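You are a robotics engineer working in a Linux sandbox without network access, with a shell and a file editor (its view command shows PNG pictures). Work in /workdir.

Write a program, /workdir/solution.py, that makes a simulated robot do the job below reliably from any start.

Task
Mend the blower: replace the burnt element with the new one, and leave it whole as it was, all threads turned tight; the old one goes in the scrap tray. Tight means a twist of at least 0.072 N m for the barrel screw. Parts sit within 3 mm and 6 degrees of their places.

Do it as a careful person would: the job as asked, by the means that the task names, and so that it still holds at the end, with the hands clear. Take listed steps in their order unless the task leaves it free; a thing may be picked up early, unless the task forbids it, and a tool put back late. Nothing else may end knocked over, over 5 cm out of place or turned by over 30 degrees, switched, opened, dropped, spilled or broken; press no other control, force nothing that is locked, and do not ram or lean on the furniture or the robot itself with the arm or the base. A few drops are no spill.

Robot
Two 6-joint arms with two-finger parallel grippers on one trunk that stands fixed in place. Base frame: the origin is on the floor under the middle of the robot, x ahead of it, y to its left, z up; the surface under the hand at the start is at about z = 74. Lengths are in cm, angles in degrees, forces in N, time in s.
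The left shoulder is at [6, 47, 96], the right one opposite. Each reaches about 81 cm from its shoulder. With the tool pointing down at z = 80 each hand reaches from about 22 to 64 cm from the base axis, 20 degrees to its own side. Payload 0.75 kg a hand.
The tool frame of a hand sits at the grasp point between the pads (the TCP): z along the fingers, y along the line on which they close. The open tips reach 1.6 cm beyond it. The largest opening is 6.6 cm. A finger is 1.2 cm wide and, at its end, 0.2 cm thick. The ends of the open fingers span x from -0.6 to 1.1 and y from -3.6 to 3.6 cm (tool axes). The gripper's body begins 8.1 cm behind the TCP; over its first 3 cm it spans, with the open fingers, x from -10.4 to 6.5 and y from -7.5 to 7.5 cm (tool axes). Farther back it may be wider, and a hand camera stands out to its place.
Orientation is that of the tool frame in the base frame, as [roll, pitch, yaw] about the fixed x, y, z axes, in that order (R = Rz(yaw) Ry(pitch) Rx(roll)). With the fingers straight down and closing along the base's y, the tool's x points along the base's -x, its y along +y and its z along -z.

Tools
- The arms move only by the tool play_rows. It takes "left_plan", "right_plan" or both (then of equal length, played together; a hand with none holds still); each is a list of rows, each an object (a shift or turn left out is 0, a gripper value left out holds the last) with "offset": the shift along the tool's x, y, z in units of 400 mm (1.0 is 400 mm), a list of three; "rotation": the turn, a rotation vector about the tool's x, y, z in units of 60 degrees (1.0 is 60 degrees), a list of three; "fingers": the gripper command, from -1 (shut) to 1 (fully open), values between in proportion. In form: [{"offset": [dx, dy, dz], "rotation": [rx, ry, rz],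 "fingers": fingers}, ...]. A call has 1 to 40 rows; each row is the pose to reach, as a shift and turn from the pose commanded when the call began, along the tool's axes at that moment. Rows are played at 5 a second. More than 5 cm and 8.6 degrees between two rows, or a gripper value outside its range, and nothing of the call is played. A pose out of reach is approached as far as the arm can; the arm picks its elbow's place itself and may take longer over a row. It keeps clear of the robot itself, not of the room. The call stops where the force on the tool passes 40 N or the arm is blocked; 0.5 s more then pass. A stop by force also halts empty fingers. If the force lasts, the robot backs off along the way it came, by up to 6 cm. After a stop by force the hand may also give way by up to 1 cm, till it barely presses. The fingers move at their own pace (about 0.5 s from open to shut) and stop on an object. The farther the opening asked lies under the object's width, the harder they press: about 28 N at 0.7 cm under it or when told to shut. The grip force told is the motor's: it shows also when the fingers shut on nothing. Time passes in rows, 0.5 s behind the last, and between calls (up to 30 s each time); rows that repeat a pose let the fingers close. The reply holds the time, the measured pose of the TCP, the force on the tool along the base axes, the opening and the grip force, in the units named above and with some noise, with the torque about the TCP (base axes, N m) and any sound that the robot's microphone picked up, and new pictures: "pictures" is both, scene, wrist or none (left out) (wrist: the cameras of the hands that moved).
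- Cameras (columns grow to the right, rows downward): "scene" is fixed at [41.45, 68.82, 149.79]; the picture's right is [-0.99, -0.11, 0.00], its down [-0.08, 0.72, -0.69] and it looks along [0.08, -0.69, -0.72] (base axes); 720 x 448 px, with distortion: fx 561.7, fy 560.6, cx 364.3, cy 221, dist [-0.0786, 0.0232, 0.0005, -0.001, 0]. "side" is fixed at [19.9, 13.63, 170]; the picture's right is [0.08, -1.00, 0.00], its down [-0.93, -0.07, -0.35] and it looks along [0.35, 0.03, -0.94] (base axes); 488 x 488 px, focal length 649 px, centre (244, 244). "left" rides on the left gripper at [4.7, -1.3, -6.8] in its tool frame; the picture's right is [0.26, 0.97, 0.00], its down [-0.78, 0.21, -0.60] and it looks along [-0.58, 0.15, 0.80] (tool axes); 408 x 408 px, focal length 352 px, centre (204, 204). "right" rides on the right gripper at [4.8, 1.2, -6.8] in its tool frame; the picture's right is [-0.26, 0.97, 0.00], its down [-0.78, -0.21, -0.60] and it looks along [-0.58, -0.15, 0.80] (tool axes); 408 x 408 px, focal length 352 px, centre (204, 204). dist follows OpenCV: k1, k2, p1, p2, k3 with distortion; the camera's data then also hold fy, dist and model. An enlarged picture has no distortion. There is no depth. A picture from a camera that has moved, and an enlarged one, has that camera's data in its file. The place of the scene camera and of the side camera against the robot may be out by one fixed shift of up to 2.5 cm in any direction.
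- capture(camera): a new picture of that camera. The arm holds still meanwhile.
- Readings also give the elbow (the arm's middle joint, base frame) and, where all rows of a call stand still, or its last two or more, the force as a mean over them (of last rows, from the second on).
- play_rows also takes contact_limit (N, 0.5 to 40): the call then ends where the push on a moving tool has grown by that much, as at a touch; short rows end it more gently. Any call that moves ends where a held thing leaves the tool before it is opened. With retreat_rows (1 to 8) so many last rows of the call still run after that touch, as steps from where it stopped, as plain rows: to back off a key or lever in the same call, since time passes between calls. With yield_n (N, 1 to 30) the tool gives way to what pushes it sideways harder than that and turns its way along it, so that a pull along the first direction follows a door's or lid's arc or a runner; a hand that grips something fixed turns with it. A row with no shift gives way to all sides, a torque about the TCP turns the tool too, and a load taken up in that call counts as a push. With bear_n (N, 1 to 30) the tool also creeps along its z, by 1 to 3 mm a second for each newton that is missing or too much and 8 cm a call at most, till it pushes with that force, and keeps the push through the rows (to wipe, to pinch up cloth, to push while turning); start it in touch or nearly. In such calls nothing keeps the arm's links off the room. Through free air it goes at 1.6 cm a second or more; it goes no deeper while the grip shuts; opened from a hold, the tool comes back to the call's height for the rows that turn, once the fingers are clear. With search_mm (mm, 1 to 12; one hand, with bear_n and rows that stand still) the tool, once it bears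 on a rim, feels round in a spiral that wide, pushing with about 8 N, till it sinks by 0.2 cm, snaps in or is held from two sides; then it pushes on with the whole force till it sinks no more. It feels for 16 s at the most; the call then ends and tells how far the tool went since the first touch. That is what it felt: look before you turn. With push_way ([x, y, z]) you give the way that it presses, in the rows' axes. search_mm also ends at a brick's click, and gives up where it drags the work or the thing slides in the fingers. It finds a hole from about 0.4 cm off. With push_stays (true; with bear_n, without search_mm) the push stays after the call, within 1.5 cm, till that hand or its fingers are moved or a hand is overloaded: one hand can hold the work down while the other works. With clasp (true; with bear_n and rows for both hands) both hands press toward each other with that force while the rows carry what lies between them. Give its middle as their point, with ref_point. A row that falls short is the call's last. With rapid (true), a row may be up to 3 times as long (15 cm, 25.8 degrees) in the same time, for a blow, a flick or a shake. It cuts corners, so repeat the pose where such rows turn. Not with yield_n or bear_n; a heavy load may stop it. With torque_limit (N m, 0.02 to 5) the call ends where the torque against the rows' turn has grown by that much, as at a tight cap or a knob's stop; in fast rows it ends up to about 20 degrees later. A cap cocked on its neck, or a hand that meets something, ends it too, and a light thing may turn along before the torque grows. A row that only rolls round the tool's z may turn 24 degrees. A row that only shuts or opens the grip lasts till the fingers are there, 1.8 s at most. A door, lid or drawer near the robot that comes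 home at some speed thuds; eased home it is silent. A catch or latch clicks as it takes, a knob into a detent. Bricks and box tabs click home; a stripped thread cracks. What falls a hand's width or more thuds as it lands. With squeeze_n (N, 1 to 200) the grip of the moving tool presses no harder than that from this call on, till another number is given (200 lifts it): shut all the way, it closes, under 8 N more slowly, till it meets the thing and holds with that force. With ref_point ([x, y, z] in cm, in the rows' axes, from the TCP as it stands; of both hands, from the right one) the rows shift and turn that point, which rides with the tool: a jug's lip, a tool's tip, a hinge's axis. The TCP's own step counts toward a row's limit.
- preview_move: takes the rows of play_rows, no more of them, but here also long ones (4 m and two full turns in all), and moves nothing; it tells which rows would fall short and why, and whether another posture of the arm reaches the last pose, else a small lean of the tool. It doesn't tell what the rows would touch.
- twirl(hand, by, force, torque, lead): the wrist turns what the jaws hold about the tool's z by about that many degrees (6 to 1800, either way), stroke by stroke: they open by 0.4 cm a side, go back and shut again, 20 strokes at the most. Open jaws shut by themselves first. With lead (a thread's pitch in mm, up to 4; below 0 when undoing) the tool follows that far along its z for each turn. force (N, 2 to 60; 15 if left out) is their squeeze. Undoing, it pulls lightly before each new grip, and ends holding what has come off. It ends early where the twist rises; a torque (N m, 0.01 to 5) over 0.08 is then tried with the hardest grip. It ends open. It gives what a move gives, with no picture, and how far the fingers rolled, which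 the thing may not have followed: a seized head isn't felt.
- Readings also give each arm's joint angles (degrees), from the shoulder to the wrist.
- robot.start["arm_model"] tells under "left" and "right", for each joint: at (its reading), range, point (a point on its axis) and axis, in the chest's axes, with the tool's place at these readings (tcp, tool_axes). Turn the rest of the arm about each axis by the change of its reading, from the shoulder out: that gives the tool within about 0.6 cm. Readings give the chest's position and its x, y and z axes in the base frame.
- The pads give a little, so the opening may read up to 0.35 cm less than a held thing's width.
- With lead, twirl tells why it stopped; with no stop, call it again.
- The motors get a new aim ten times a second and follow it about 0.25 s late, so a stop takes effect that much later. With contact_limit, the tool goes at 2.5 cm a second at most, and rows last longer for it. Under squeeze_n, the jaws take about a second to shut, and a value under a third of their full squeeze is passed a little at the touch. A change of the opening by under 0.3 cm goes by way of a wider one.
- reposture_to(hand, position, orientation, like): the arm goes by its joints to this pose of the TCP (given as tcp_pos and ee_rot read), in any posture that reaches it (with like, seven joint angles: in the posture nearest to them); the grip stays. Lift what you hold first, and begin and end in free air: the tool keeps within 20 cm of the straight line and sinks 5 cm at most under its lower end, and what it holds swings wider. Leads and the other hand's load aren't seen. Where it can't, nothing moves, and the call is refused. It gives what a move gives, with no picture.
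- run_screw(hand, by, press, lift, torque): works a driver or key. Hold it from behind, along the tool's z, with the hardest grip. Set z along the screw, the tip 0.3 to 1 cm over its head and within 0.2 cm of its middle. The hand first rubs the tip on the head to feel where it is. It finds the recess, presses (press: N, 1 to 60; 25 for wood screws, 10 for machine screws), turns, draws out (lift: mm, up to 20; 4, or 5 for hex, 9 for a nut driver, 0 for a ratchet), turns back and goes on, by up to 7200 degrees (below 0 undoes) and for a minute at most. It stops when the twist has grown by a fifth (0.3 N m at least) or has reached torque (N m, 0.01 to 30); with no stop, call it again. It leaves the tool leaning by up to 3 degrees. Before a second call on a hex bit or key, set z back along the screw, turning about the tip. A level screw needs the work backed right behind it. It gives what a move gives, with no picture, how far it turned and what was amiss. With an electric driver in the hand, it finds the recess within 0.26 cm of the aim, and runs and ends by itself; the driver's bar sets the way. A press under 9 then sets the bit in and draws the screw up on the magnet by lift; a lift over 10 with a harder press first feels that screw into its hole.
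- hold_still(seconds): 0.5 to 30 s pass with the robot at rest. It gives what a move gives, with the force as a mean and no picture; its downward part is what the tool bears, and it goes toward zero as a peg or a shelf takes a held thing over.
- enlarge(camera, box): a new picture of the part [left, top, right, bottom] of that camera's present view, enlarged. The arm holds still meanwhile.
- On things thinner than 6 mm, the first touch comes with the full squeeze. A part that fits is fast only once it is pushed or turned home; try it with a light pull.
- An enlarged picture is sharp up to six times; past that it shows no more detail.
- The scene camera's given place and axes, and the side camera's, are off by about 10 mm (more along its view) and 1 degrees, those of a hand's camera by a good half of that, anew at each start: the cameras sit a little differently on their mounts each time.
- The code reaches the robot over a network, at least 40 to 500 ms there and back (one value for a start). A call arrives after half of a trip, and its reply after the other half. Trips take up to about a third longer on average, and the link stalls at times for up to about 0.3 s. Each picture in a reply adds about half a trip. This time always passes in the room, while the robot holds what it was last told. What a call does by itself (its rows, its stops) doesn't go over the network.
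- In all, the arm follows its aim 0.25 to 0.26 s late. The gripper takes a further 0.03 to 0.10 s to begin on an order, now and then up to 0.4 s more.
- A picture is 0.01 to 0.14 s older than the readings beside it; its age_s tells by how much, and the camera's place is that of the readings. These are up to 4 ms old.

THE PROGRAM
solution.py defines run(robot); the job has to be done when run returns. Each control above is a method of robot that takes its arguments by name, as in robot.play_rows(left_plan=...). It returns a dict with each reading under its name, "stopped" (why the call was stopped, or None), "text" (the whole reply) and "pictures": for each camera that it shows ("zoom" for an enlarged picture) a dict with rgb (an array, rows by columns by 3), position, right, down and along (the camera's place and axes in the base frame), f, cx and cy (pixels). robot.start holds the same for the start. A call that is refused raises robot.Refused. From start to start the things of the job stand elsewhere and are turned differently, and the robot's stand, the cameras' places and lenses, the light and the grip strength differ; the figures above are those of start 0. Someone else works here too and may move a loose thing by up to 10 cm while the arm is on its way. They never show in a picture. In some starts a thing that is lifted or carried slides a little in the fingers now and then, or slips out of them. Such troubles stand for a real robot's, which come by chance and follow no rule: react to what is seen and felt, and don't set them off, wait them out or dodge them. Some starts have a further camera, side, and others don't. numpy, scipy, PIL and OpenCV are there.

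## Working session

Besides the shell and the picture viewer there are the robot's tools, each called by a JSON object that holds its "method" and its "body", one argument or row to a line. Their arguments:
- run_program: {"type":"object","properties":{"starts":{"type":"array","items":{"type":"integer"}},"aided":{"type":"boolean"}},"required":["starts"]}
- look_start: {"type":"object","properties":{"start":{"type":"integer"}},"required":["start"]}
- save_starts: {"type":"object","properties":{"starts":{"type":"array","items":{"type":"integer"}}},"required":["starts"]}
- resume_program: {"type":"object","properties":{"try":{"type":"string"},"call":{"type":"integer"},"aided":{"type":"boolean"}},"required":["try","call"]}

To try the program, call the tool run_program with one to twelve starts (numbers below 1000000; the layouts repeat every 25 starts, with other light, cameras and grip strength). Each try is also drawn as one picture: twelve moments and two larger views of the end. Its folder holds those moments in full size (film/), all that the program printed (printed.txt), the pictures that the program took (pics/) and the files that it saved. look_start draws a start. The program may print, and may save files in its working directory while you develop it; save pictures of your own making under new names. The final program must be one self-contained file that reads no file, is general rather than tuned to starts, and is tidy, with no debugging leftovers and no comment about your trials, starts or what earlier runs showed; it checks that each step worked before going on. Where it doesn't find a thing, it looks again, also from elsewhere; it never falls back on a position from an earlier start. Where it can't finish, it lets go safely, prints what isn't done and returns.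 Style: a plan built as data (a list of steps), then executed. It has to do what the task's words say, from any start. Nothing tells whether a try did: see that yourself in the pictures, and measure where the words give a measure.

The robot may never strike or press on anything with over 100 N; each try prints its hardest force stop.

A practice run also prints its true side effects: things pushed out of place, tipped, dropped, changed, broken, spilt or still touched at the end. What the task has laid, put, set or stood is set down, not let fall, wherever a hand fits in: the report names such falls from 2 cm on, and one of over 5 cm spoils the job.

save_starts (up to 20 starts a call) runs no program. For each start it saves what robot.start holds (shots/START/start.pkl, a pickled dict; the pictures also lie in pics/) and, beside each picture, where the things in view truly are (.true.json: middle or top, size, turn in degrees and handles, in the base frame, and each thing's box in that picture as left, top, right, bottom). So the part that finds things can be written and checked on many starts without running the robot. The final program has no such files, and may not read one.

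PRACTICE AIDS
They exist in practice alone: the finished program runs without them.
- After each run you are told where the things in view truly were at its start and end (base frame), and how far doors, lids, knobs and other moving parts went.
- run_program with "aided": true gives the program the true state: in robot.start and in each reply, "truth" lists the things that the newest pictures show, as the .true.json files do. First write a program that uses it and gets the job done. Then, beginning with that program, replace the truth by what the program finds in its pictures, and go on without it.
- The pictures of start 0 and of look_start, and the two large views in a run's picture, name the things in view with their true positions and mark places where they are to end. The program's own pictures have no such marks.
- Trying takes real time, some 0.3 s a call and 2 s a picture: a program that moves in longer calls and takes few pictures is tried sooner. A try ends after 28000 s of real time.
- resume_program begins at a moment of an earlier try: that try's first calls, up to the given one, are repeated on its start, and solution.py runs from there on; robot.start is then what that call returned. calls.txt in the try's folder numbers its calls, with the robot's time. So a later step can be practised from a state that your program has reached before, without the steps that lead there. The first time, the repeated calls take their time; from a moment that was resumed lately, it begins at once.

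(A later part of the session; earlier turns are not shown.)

```bash
cd /workdir && cat dev/src/f_world.py dev/src/g_room.py
```

```text
# ---------------------------------------------------------------- what is known

def play_about(pivot, effect):
    """Restates shifts and turns about a pivot (the columns) as shifts and turns about the origin."""
    return np.vstack([effect[:3] + np.radians(np.cross(pivot, effect[3:].T)).T, effect[3:]])


class Thing:
    """A rigid thing. Its pose is held in the frame of its parent: a thing, an arm, or the base (None)."""

    def __init__(self, name, model, slot):
        self.name, self.model, self.slot = name, model, slot
        self.parent = self.p = self.R = None


class World:
    """One Kalman filter over the errors of both arms and the poses of all things."""

    ARM_SPREAD = np.r_[1, 2, 2.5, 2, 2.5, 2, 0, [0.008] * 4, 0, 0.35, 0.35, 0.8, [0.45] * 3, [0.08] * 3, [0.15] * 3]
    JITTER = np.diag(vec(0.008, 0.008, 0.02, 0.03, 0.03, 0.03) ** 2)

    def __init__(self, link):
        self.link = link
        self.left, self.right = self.arms = Arm(link, "left"), Arm(link, "right")
        self.slots = {arm: slice(k * ARM_ERRORS, (k + 1) * ARM_ERRORS) for k, arm in enumerate(self.arms)}
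        self.things = {name: Thing(name, model, slice(2 * ARM_ERRORS + 6 * k, 2 * ARM_ERRORS + 6 * k + 6))
                       for k, (name, model) in enumerate(MODELS.items())}
        self.spread = np.diag(np.r_[self.ARM_SPREAD, self.ARM_SPREAD, np.zeros(6 * len(MODELS))] ** 2)
        self.joints = {arm: arm.q for arm in self.arms}
        self.mounts = {}
        for arm in self.arms:
            p, R = arm.pose()
            at, axes = self.camera_as_read(link.robot.start["pictures"][arm.side])
            self.mounts[arm] = R.T @ (at - p), R.T @ axes

    def __getitem__(self, name):
        return self.things[name]

    def riders(self, parent):
        return [thing for thing in self.things.values() if thing.parent is parent]

    @staticmethod
    def camera_as_read(picture):
        return vec(*picture["position"]), orthonormal(np.c_[picture["right"], picture["down"], picture["along"]])

    def put(self, thing, parent, p, R, spread, pivot=ORIGIN):
        """Starts afresh on a thing: its pose in its parent's frame, and how unsure that is."""
        thing.parent, thing.p, thing.R = parent, np.array(p, float), R
        self.spread[thing.slot, :] = self.spread[:, thing.slot] = 0
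        self.loosen(thing, spread, pivot)

    def loosen(self, thing, spread, pivot=ORIGIN, axes=UPRIGHT):
        """Allows that a thing has shifted, and turned about a point of its own (in its parent's axes)."""
        effect = play_about(thing.R @ pivot, np.kron(np.eye(2), axes) * spread)
        self.spread[thing.slot, thing.slot] += effect @ effect.T

    def doubt_arms(self):
        """Allows that the hands are not quite where they were thought to be."""
        for slot in self.slots.values():
            local = np.arange(slot.start, slot.stop)[LOCAL]
            self.spread[local, local] += (3 * self.ARM_SPREAD[LOCAL]) ** 2

    def relative(self, item, base):
        """The present pose of a thing or a hand in the frame of another."""
        self.catch_up()
        (p, R), (at, axes) = self.pose(item), self.pose(base)
        return axes.T @ (p - at), axes.T @ R

    def place_of(self, item, point=ORIGIN):
        p, R = self.relative(item, None)
        return p + R @ point

    def catch_up(self, arm=None, q=None):
        """Takes in the arms' readings. What was learnt of one posture fades as an arm leaves it."""
        for each in self.arms:
            joints = q if each is arm else each.q
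            kept = np.exp(-norm((joints - self.joints[each]) * [1, 1, 1, 0.5, 0.5, 0.03]) / 40)
            local = np.arange(self.slots[each].start, self.slots[each].stop)[LOCAL]
            each.errors[LOCAL] *= kept
            self.spread[local, :] *= kept
            self.spread[:, local] *= kept
            self.spread[local, local] += (1 - kept ** 2) * self.ARM_SPREAD[LOCAL] ** 2
            self.joints[each] = joints

    def pose(self, item, change=None):
        """The pose of a thing or a hand in the base frame, if the state were changed so."""
        change = np.zeros(len(self.spread)) if change is None else change
        if item is None:
            return np.zeros(3), np.eye(3)
        if isinstance(item, Arm):
            return item.pose_at(self.joints[item], item.errors + change[self.slots[item]])
        at, axes = self.pose(item.parent, change)
        own = change[item.slot]
        return at + axes @ (item.p + own[:3]), axes @ turn(own[3:]) @ item.R

    def camera(self, arm, change=None):
        change = np.zeros(len(self.spread)) if change is None else change
        p, R = self.pose(arm, change)
        error = (arm.errors + change[self.slots[arm]])[MOUNT]
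        at, axes = self.mounts[arm]
        return p + R @ (at + axes @ error[:3]), R @ axes @ turn(error[3:])

    def seen_from(self, viewer, item, change=None):
        """The pose of a thing or a hand before an arm's camera, or on another thing."""
        p, R = self.pose(item, change)
        eye, axes = (self.camera if isinstance(viewer, Arm) else self.pose)(viewer, change)
        return axes.T @ (p - eye), axes.T @ R

    def sensitivity(self, viewer, item, change=0):
        """That pose, how it changes with the state, and how unsure it is."""
        change = change + np.zeros(len(self.spread))
        p, R = self.seen_from(viewer, item, change)
        owners, A = set(), np.zeros((6, len(change)))
        for link in (viewer, item):
            while link is not None:
                owners.add(link)
                link = getattr(link, "parent", None)
        for owner in owners:
            slot = self.slots[owner] if isinstance(owner, Arm) else owner.slot
            for k in range(slot.start, slot.stop):
                probe = change.copy()
                probe[k] += 1e-3
                at, axes = self.seen_from(viewer, item, probe)
                skew = axes @ R.T
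                A[:, k] = np.r_[at - p, np.degrees([skew[2, 1], skew[0, 2], skew[1, 0]])] / 1e-3
        return p, R, A, A @ self.spread @ A.T + self.JITTER

    def screen(self, arm, view, but):
        """The faces of all else that may hide something from this camera."""
        def faces(item, model):
            p, R = self.seen_from(arm, item)
            quads = model.quads[model.solid & model.facing(-R.T @ p)] @ R.T + p
            pixels = view.project(quads)
            return quads[np.all((pixels.max(axis=1) > -25) & (pixels.min(axis=1) < view.size + 25), axis=1)
                         & (quads[..., 2].max(axis=1) > 0.5)
                         | (quads[..., 2].min(axis=1) < 0.5) & (quads[..., 2].max(axis=1) > 0.5)]

        things = [faces(thing, thing.model) for thing in self.things.values() if thing.p is not None and thing is not but]
        hands = [faces(hand, hand_model(hand.gap)) for hand in self.arms if hand is not but]
        return Screen(np.concatenate([NO_SCREEN.things, *things]), np.concatenate(hands))

    def accept(self, arm, picture):
        """Makes a hand camera's picture the present one."""
        at, axes = self.camera_as_read(picture)
        R = axes @ self.mounts[arm][1].T
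        self.catch_up(arm, arm.chain.polish(at - R @ self.mounts[arm][0], R, arm.q, damping=1e-3))
        return View(picture)

    def snap(self, arm, around=None, width=None):
        """A new picture; with a point and a width in cm, an enlarged one of that part."""
        if around is None:
            return self.accept(arm, self.link.call("capture", camera=arm.side)["pictures"][arm.side])
        self.catch_up()
        whole = View(self.link.robot.start["pictures"][arm.side])
        eye, axes = self.camera(arm)
        point = axes.T @ (around - eye)
        half = np.clip(whole.f * width / 2 / max(point[2], 1), 35, whole.size.min() / 2)
        middle = np.clip(whole.project(point), half, whole.size - half)
        box = np.r_[middle - half, middle + half].round().astype(int).tolist()
        return self.accept(arm, self.link.call("enlarge", camera=arm.side, box=box)["pictures"]["zoom"])

    def learn(self, viewer, item, place, axes, information):
        """Takes in a new estimate of a pose, and the information that has gone into it."""
        change = np.zeros(len(self.spread))
        for _ in range(2):
            p, R, A, spread = self.sensitivity(viewer, item, change)
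            gain = np.linalg.solve(spread, A @ self.spread).T
            step = np.r_[place - p, rotvec(axes @ R.T)]
            change = gain @ (step + A @ change)
            if norm(step) < 1:
                break
        self.spread -= gain @ (spread - np.linalg.inv(np.linalg.inv(spread) + information)) @ gain.T
        self.spread = (self.spread + self.spread.T) / 2
        for arm in self.arms:
            arm.errors += change[self.slots[arm]]
        for thing in self.things.values():
            if thing.p is not None:
                thing.p, thing.R = thing.p + change[thing.slot][:3], turn(change[thing.slot][3:]) @ thing.R

    def touch(self, thing, base, place, within):
        """Learns that a thing's origin is at this place on another, within so much along each axis."""
        p, R, _, spread = self.sensitivity(base, thing)
        information = np.diag(np.r_[1 / np.square(within), ORIGIN])
        step = np.linalg.solve(np.linalg.inv(spread) + information, information @ np.r_[place - p, ORIGIN])
        self.learn(base, thing, p + step[:3], turn(step[3:]) @ R, information)

    def match(self, arm, view, item):
        """Fits a thing, or a hand's fingers, in a picture: the share of its edges found, and what that tells."""
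        model = hand_model(item.gap) if isinstance(item, Arm) else item.model
        p, R, _, spread = self.sensitivity(arm, item)
        step, narrowed, found, _ = view.fit(model, p, R, spread, self.screen(arm, view, item))
        lesson = p + step[:3], turn(step[3:]) @ R, np.linalg.inv(narrowed) - np.linalg.inv(spread)
        return found if step @ np.linalg.solve(spread, step) < 45 else 0, lesson

    def observe(self, arm, view, item):
        """Learns from a picture of an item if enough of it is found; returns the share of its edges found."""
        found, lesson = self.match(arm, view, item)
        if found > 0.4:
            self.learn(arm, item, *lesson)
        return found

    def make_out(self, arm, view, thing, plays, pivot, needed, guesses=((0, 0, 0),)):
        """Learns from a picture of a thing that may have moved about a point of its own; returns whether it shows.

        It tries each of the plays, with each guess of a slide, a roll, and a swing about its parent's y.
        """
        before, best, state = (thing.p, thing.R, self.spread), needed - 0.08, None
        for (slide, roll, sway), play in itertools.product(guesses, plays):
            R = turn(Y * sway) @ thing.R @ turn(Z * roll)
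            thing.p, thing.R, self.spread = thing.p + thing.R @ pivot + R @ (slide * Z - pivot), R, self.spread.copy()
            self.loosen(thing, play, pivot)
            found, lesson = self.match(arm, view, thing)
            if found > best + 0.08:
                best, state, chosen = found, (thing.p, thing.R, self.spread), lesson
            thing.p, thing.R, self.spread = before
            if best > 0.78:
                break
        if state:
            thing.p, thing.R, self.spread = state
            self.learn(arm, thing, *chosen)
        return state is not None

    def find(self, arm, view, thing, rests, places, depth=0.25):
        """Searches a picture for a thing that rests on the mat, at one of these places in its parent's frame.

        The rests list the ways it may rest: the height of its middle, and its axes.
        """
        base, base_axes = self.seen_from(arm, thing.parent)
        model, screen = thing.model, self.screen(arm, view, thing)
        scores = np.array([view.scan(model, base + (places + height * Z - R @ model.middle) @ base_axes.T, base_axes @ R)
                           for height, R in rests])
        spread = vec(0.5 + depth / 2, 0.5 + depth / 2, depth, 1 + 2 * depth, 1 + 2 * depth, 6)
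        best, pose = 1.15, None
        for _ in range(6):
            way, place = np.unravel_index(scores.argmax(), scores.shape)
            height, R = rests[way]
            p = places[place] + height * Z - R @ model.middle
            at, axes = base + base_axes @ p, base_axes @ R
            effect = np.kron(np.eye(2), base_axes) @ play_about(R @ model.middle, np.diag(spread))
            step, _, found, _ = view.fit(model, at, axes, effect @ effect.T, screen)
            merit = found + view.likeness(model, at + step[:3], turn(step[3:]) @ axes, screen)
            if merit > best:
                best, pose = merit, (p + base_axes.T @ step[:3] * (1, 1, 0), turn(base_axes.T @ step[3:] * Z) @ R)
            alike = [norm(rotvec(R.T @ other)) < 50 for _, other in rests]
            scores[np.ix_(alike, np.linalg.norm(places - places[place], axis=1) < 2.5)] = 0
        if pose:
            self.put(thing, thing.parent, *pose, spread, model.middle)
        return pose is not None

    def pin_scores(self, arm, view, thing, flips):
        """How well an element's pins show for each way of turning it about its middle."""
        p, R = self.seen_from(arm, thing)
        model, screen, scores = thing.model, self.screen(arm, view, thing), []
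        for flip in flips:
            at, axes = p + R @ (model.middle - flip @ model.middle), R @ flip
            body = model.quads[model.facing(-axes.T @ at) & (model.quads[..., 2].min(axis=1) >= 0)] @ axes.T + at
            _, _, found, count = view.fit(PINS, at, axes, np.diag(vec(0.04, 0.04, 0.04, 1, 1, 1) ** 2),
                                          Screen(np.concatenate([screen.things, body]), screen.hands))
            scores.append(found * count / (count + 30))
        return np.array(scores)


# ---------------------------------------------------------------- keeping clear

class Room:
    """The free space round one hand and what it holds, as it is now."""

    def __init__(self, world, arm, gap=None, but=()):
        world.catch_up()
        self.arm = arm
        self.own, others = [hand_model(arm.gap if gap is None else gap).cloud], [np.full((1, 3), 999.0)]
        for thing in world.things.values():
            if thing.p is None or thing in but:
                continue
            p, R = (thing.p, thing.R) if thing.parent is arm else world.pose(thing)
            (self.own if thing.parent is arm else others).append(thing.model.cloud @ R.T + p)
        for hand in world.arms:
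            if hand is not arm and hand not in but:
                p, R = world.pose(hand)
                others.append(hand_model(hand.gap).cloud @ R.T + p)
        self.floor = TABLE_HEIGHT
        if world["board"].p is not None:
            p, R = world.pose(world["board"])
            self.floor = p[2]
            others.append(BEYOND_MAT @ R.T + p)
        self.own, self.others = np.vstack(self.own), cKDTree(np.vstack(others))

    def clearance(self, p, R, most=3.0):
        """The least distance to another thing, with the tool at this pose."""
        return min(self.others.query(self.own @ R.T + p, distance_upper_bound=most)[0].min(), most)

    def height(self, p, R):
        return (self.own @ R[2]).min() + p[2] - self.floor

    def is_free(self, stops, margin):
        """Whether the way through these joint angles is free; its ends may be as tight as they are."""
        ends = [self.arm.pose_at(q) for q in (stops[0], stops[-1])]
        room = [min(self.clearance(*end), self.height(*end)) for end in ends]
        for a, b in zip(stops, stops[1:]):
            count = int(np.abs((b - a) * (1, 1, 1, 0.4, 0.5, 0.25)).max() / 2) + 2
            for share in np.linspace(0, 1, count):
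                p, R = self.arm.pose_at(a + (b - a) * share)
                needed = min([margin] + [0.85 * free + 0.15 * norm(p - end[0]) for free, end in zip(room, ends)])
                if min(self.clearance(p, R, margin), self.height(p, R)) < needed:
                    return False
        return True

    def aloft(self, q, lift, back):
        """Joint angles for the same axes, higher up and nearer to the shoulder."""
        p, R = self.arm.pose_at(q)
        inward = unit((self.arm.chain.shoulder - p) * (1, 1, 0))
        for extra in range(0, 30, 2):
            raised = self.arm.joints_for(p + lift * Z + (back + extra) * inward, R, q)
            if raised is not None:
                return raised
        return q

    def route(self, goal):
        """Joint angles through which the hand gets to the goal without touching anything."""
        start = self.arm.q
        for margin in (2.5, 1.2):
            for rise, fall, back in ((0, 0, 0), (5, 0, 0), (0, 5, 0), (5, 5, 0), (12, 0, 0), (0, 12, 0), (12, 12, 0),
                                     (3, 3, 10), (22, 5, 0), (5, 22, 0), (12, 12, 12), (22, 22, 0), (22, 22, 12)):
                stops = [start] + [self.aloft(q, lift, back) for q, lift in ((start, rise), (goal, fall)) if lift]
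                if self.is_free(stops + [goal], margin):
                    return stops[1:] + [goal]
        raise Trouble(f"there is no free way for the {self.arm.side} hand")
```

```bash
cd /workdir && cat dev/src/h_look.py
```

```text
# ---------------------------------------------------------------- looking

def standing(name, yaws=(0,), foot=0.0):
    return [(foot + MODELS[name].middle[2], turn(Z * yaw)) for yaw in yaws]


def lying(height, yaws, rise=0.0):
    return [(height, frame(heading(yaw) + rise * Z, Z)) for yaw in yaws]


def disc(centre, radius):
    """Places all over the level round a centre."""
    steps = np.arange(-radius, radius, 0.55)
    return np.array([(centre[0] + x, centre[1] + y, 0) for x in steps for y in steps if np.hypot(x, y) < radius])


# The ways in which each thing may rest on the mat.
RESTS = {"driver": lying(1.35, range(0, 360, 9), rise=0.044), "tray": standing("tray", range(0, 180, 10)),
         "blower": standing("blower", range(0, 360, 9), PLATE_HEIGHT),
         "new element": lying(1.15, range(0, 180, 15)), "burnt element": lying(1.15, range(0, 180, 15)),
         "barrel": standing("barrel", range(0, 180, 15)), "sleeve": standing("sleeve"),
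         "guard": standing("guard"), "nozzle": standing("nozzle")}
# The stack from the inside out, with the height of each part's foot over the plate.
SEATS = {"burnt element": 0, "new element": 0, "sleeve": 0, "barrel": 0, "guard": 0, "nozzle": 6.9}
SHIFTED = vec(0.4, 0.4, 0.02, 0.1, 0.1, 4)
WELL_SEEN = 0.55


class Eyes:
    """Moves the hands through free air and finds things with their cameras."""

    def __init__(self, robot):
        self.link = Link(robot)
        self.world = World(self.link)
        self.left, self.right = self.world.arms
        self.board, self.blower = self.world["board"], self.world["blower"]
        self.last_seen = {"blower": (0, 0), "tray": (4, -26), "driver": (-9, -24), "new element": (4, -14)}

    def travel(self, arm, p, R, about=ORIGIN):
        """Takes a point of the tool to p, round whatever is in the way."""
        R = arm.leaned(p, R, about)
        for stop in Room(self.world, arm).route(arm.reach(p - R @ about, R)):
            arm.sweep(stop)

    def stand_by(self, arm):
        spot = arm.chain.shoulder + vec(24, -0.4 * arm.chain.shoulder[1], 10)
        if norm(arm.pose()[0] - spot) > 6:
            self.travel(arm, spot, downward(bearing(arm.chain.shoulder - spot)))

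    def face(self, arm, target, distance, side=0, tilt=0):
        """Aims a hand's camera at a point: from the shoulder's side, or from so many degrees round it."""
        at, axes = self.world.mounts[arm]
        sight = at + distance * axes @ unit(vec(0, -0.2, 1))
        room = Room(self.world, arm)
        for detour in (0, 30, -30, 60, -60, 100, -100):
            R = downward(bearing(arm.chain.shoulder - target) + side + detour) @ turn(Y * tilt)
            R = arm.leaned(target, R, sight)
            p = target - R @ sight
            if arm.joints_for(p, R) is not None and min(room.clearance(p, R), room.height(p, R)) > 1.5:
                return self.travel(arm, p, R)
        raise Trouble(f"the {arm.side} camera cannot be aimed at {np.round(target)}")

    def nearer_arm(self, target):
        """The free hand that is nearer to a point; the other one is taken out of its way."""
        free = [arm for arm in self.world.arms if self.held_by(arm) is None] or self.world.arms
        chosen = min(free, key=lambda arm: norm(arm.chain.shoulder - target))
        self.stand_by(self.other(chosen))
        return chosen

    def other(self, arm):
        return self.right if arm is self.left else self.left

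    def held_by(self, arm):
        return next(iter(self.world.riders(arm)), None)

    def see(self, arm, *items, around=None, width=None):
        """Takes a picture and learns from it; returns how much of the last item was found."""
        self.view = self.world.snap(arm, around, width)
        return [self.world.observe(arm, self.view, item) for item in items if self.is_known(item)][-1]

    @staticmethod
    def is_known(item):
        return isinstance(item, Arm) or item.p is not None

    def learn_mount(self, hand):
        """The fingers, at several openings, tell how the camera sits on the hand."""
        arm = getattr(self, hand)
        if arm is self.left:
            self.stand_by(self.right)
        for side in (0, 50, -50):
            self.face(arm, vec(44, 0.3 * arm.chain.shoulder[1], TABLE_HEIGHT), 44, side)
            found = []
            for opening in (3.2, 1.4, arm.OPENING):
                arm.set_fingers(opening)
                found.append(self.see(arm, arm))
            if min(found) > WELL_SEEN:
                return
        raise Trouble(f"the {arm.side} camera does not show its fingers clearly")

    def find_kit(self):
        world, arm = self.world, self.left
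        rests = [(TABLE_HEIGHT + height, R) for height, R in RESTS["blower"]]
        for x, y, side in ((45, 16, 0), (45, 16, -50), (45, 34, 0), (45, -2, 0), (30, 16, 0), (58, 16, 0)):
            self.face(arm, vec(x, y, TABLE_HEIGHT + 4), 44, side)
            view = world.snap(arm)
            if world.find(arm, view, self.blower, rests, disc((x, y), 20), depth=1.2):
                world.put(self.board, None, self.blower.p - PLATE_HEIGHT * Z, self.blower.R, (2, 2, 0.7, 0.1, 0.1, 3))
                world.put(self.blower, self.board, PLATE_HEIGHT * Z, UPRIGHT, (0.4, 0.4, 0.02, 0.03, 0.03, 3))
                for name, height in SEATS.items():
                    if name != "new element":
                        world.put(world[name], self.blower, height * Z, UPRIGHT, (0.04, 0.04, 0.03, 0.3, 0.3, 1))
                if all(world.observe(arm, view, thing) > 0.5 for thing in (self.blower, self.board)):
                    return
                for thing in world.things.values():
                    thing.parent = thing.p = None
        raise Trouble("the blower is not to be seen")

    def look_over(self, spot, distance, side):
        """Looks at a spot of the mat with the nearer hand's camera; returns that arm, or None if it cannot."""
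        target = self.world.place_of(self.board, spot)
        arm = self.nearer_arm(target)
        try:
            self.face(arm, target, distance, side, 15)
        except Trouble:
            return None
        self.see(arm, self.blower, self.board)
        return arm

    def seek(self, thing):
        """Searches the mat for a thing, first where it was last; a find has to show from a second side, too."""
        world, near, mistaken = self.world, self.last_seen[thing.name], [(999, 999, 0)]
        lookouts = [(*near[:2], 0), (*near[:2], 70), (0, 12, 0), (3, -18, -60), (-8, -22, 0), (0, 30, 0),
                    (6, 8, 80), (-8, 4, -70), (6, -32, 0)]
        thing.parent, thing.model = self.board, SKETCHES.get(thing.name, thing.model)
        room = Room(world, self.left, but=(self.board, self.right, thing, *world.riders(thing)))
        last = thing.p, thing.R
        for x, y, side in lookouts:
            arm = self.look_over(vec(x, y, 1), 38, side)
            (p, R), places = world.pose(self.board), disc((x, y), 17)
            free = (room.others.query((places + Z) @ R.T + p)[0] > 1) & (cKDTree(mistaken).query(places)[0] > 3)
            if arm and world.find(arm, self.view, thing, RESTS[thing.name], places[free]):
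                if abs(thing.R[2, 2]) < 0.5:
                    world.loosen(thing, (0, 0, 0, 0, 0, 10), axes=thing.R)
                world.observe(arm, self.view, thing)
                middle = thing.p + thing.R @ thing.model.middle
                arm = self.look_over(middle, 30, side - 50)
                if arm and world.make_out(arm, self.view, thing, [SHIFTED / 2], thing.model.middle, WELL_SEEN):
                    return
                mistaken.append(middle * (1, 1, 0))
                thing.p, thing.R = last
        raise Trouble(f"the {thing.name} is not to be seen")

    def find(self, name):
        if self.world[name].p is None:
            self.seek(self.world[name])

    def forget(self, thing):
        """Gives up what was believed of a thing, so that it is sought afresh."""
        p, R = self.world.relative(thing, self.board)
        self.last_seen[thing.name] = p + R @ thing.model.middle
        thing.parent, thing.p = self.board, None

    def lose(self, thing, why):
        self.forget(thing)
        raise Trouble(f"the {thing.name} {why}")

    def check_blower(self):
        """Looks at the blower from afar, and seeks it if it is not where it was."""
        self.stand_by(self.right)
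        self.face(self.left, self.world.place_of(self.blower), 34, 0, 15)
        self.world.loosen(self.blower, SHIFTED)
        if self.see(self.left, self.board, self.blower) < WELL_SEEN:
            self.seek(self.blower)

    def check_on(self, arm, thing, play=SHIFTED):
        """Looks at a thing that was left alone for a while, and learns where it is now."""
        self.see(arm, self.blower, self.board)
        if not self.world.make_out(arm, self.view, thing, (play, 3 * play), thing.model.middle, WELL_SEEN):
            self.lose(thing, "is not where it was")

    def find_pins(self, thing):
        """Learns from close by at which end of a lying element its pins are, and how they are rolled."""
        world, middle, thing.model = self.world, thing.model.middle, SKETCHES[thing.name]
        flips = [turn(X * end) @ turn(Z * roll) for end in (0, 180) for roll in range(0, 180, 12)]
        arm, scores = self.nearer_arm(world.place_of(thing, middle)), 0
        for side in (0, 60, -60, 120):
            self.face(arm, world.place_of(thing, middle), 19, side, 10)
            self.check_on(arm, thing)
            self.see(arm, thing, around=world.place_of(thing, middle), width=10)
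            scores = scores + world.pin_scores(arm, self.view, thing, flips)
            worse, better = sorted(np.reshape(scores, (2, -1)).max(axis=1))
            if better > 2 * worse + 0.7:
                flip, thing.model = flips[scores.argmax()], MODELS[thing.name]
                world.put(thing, self.board, thing.p + thing.R @ (middle - flip @ middle), thing.R @ flip,
                          (0.1, 0.1, 0.05, 1, 1, 1), middle)
                world.loosen(thing, (0, 0, 0, 0, 0, 6), axes=thing.R)
                world.observe(arm, self.view, thing)
                return
        self.lose(thing, "does not show its pins")

    def survey(self):
        """Learns from several views of the kit where the arms truly are."""
        world = self.world
        views = {self.left: ((0, -8, 34, 60, 0), (0, 10, 34, -80, 25), (0, 0, 30, 110, 15), (-4, 4, 28, 0, 20)),
                 self.right: ((0, -12, 40, 0, 0), (-6, -22, 30, 70, 20), (-2, -18, 30, -70, 5))}
        for arm in world.arms:
            found = []
            for x, y, distance, side, tilt in views[arm]:
                self.face(arm, world.place_of(self.board, vec(x, y, 4)), distance, side, tilt)
                found.append(self.see(arm, self.blower, self.board))
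                for name in ("guard", "nozzle"):
                    world.observe(arm, self.view, world[name])
            self.stand_by(arm)
            if max(found) < WELL_SEEN:
                raise Trouble(f"the {arm.side} camera does not show the kit")
```

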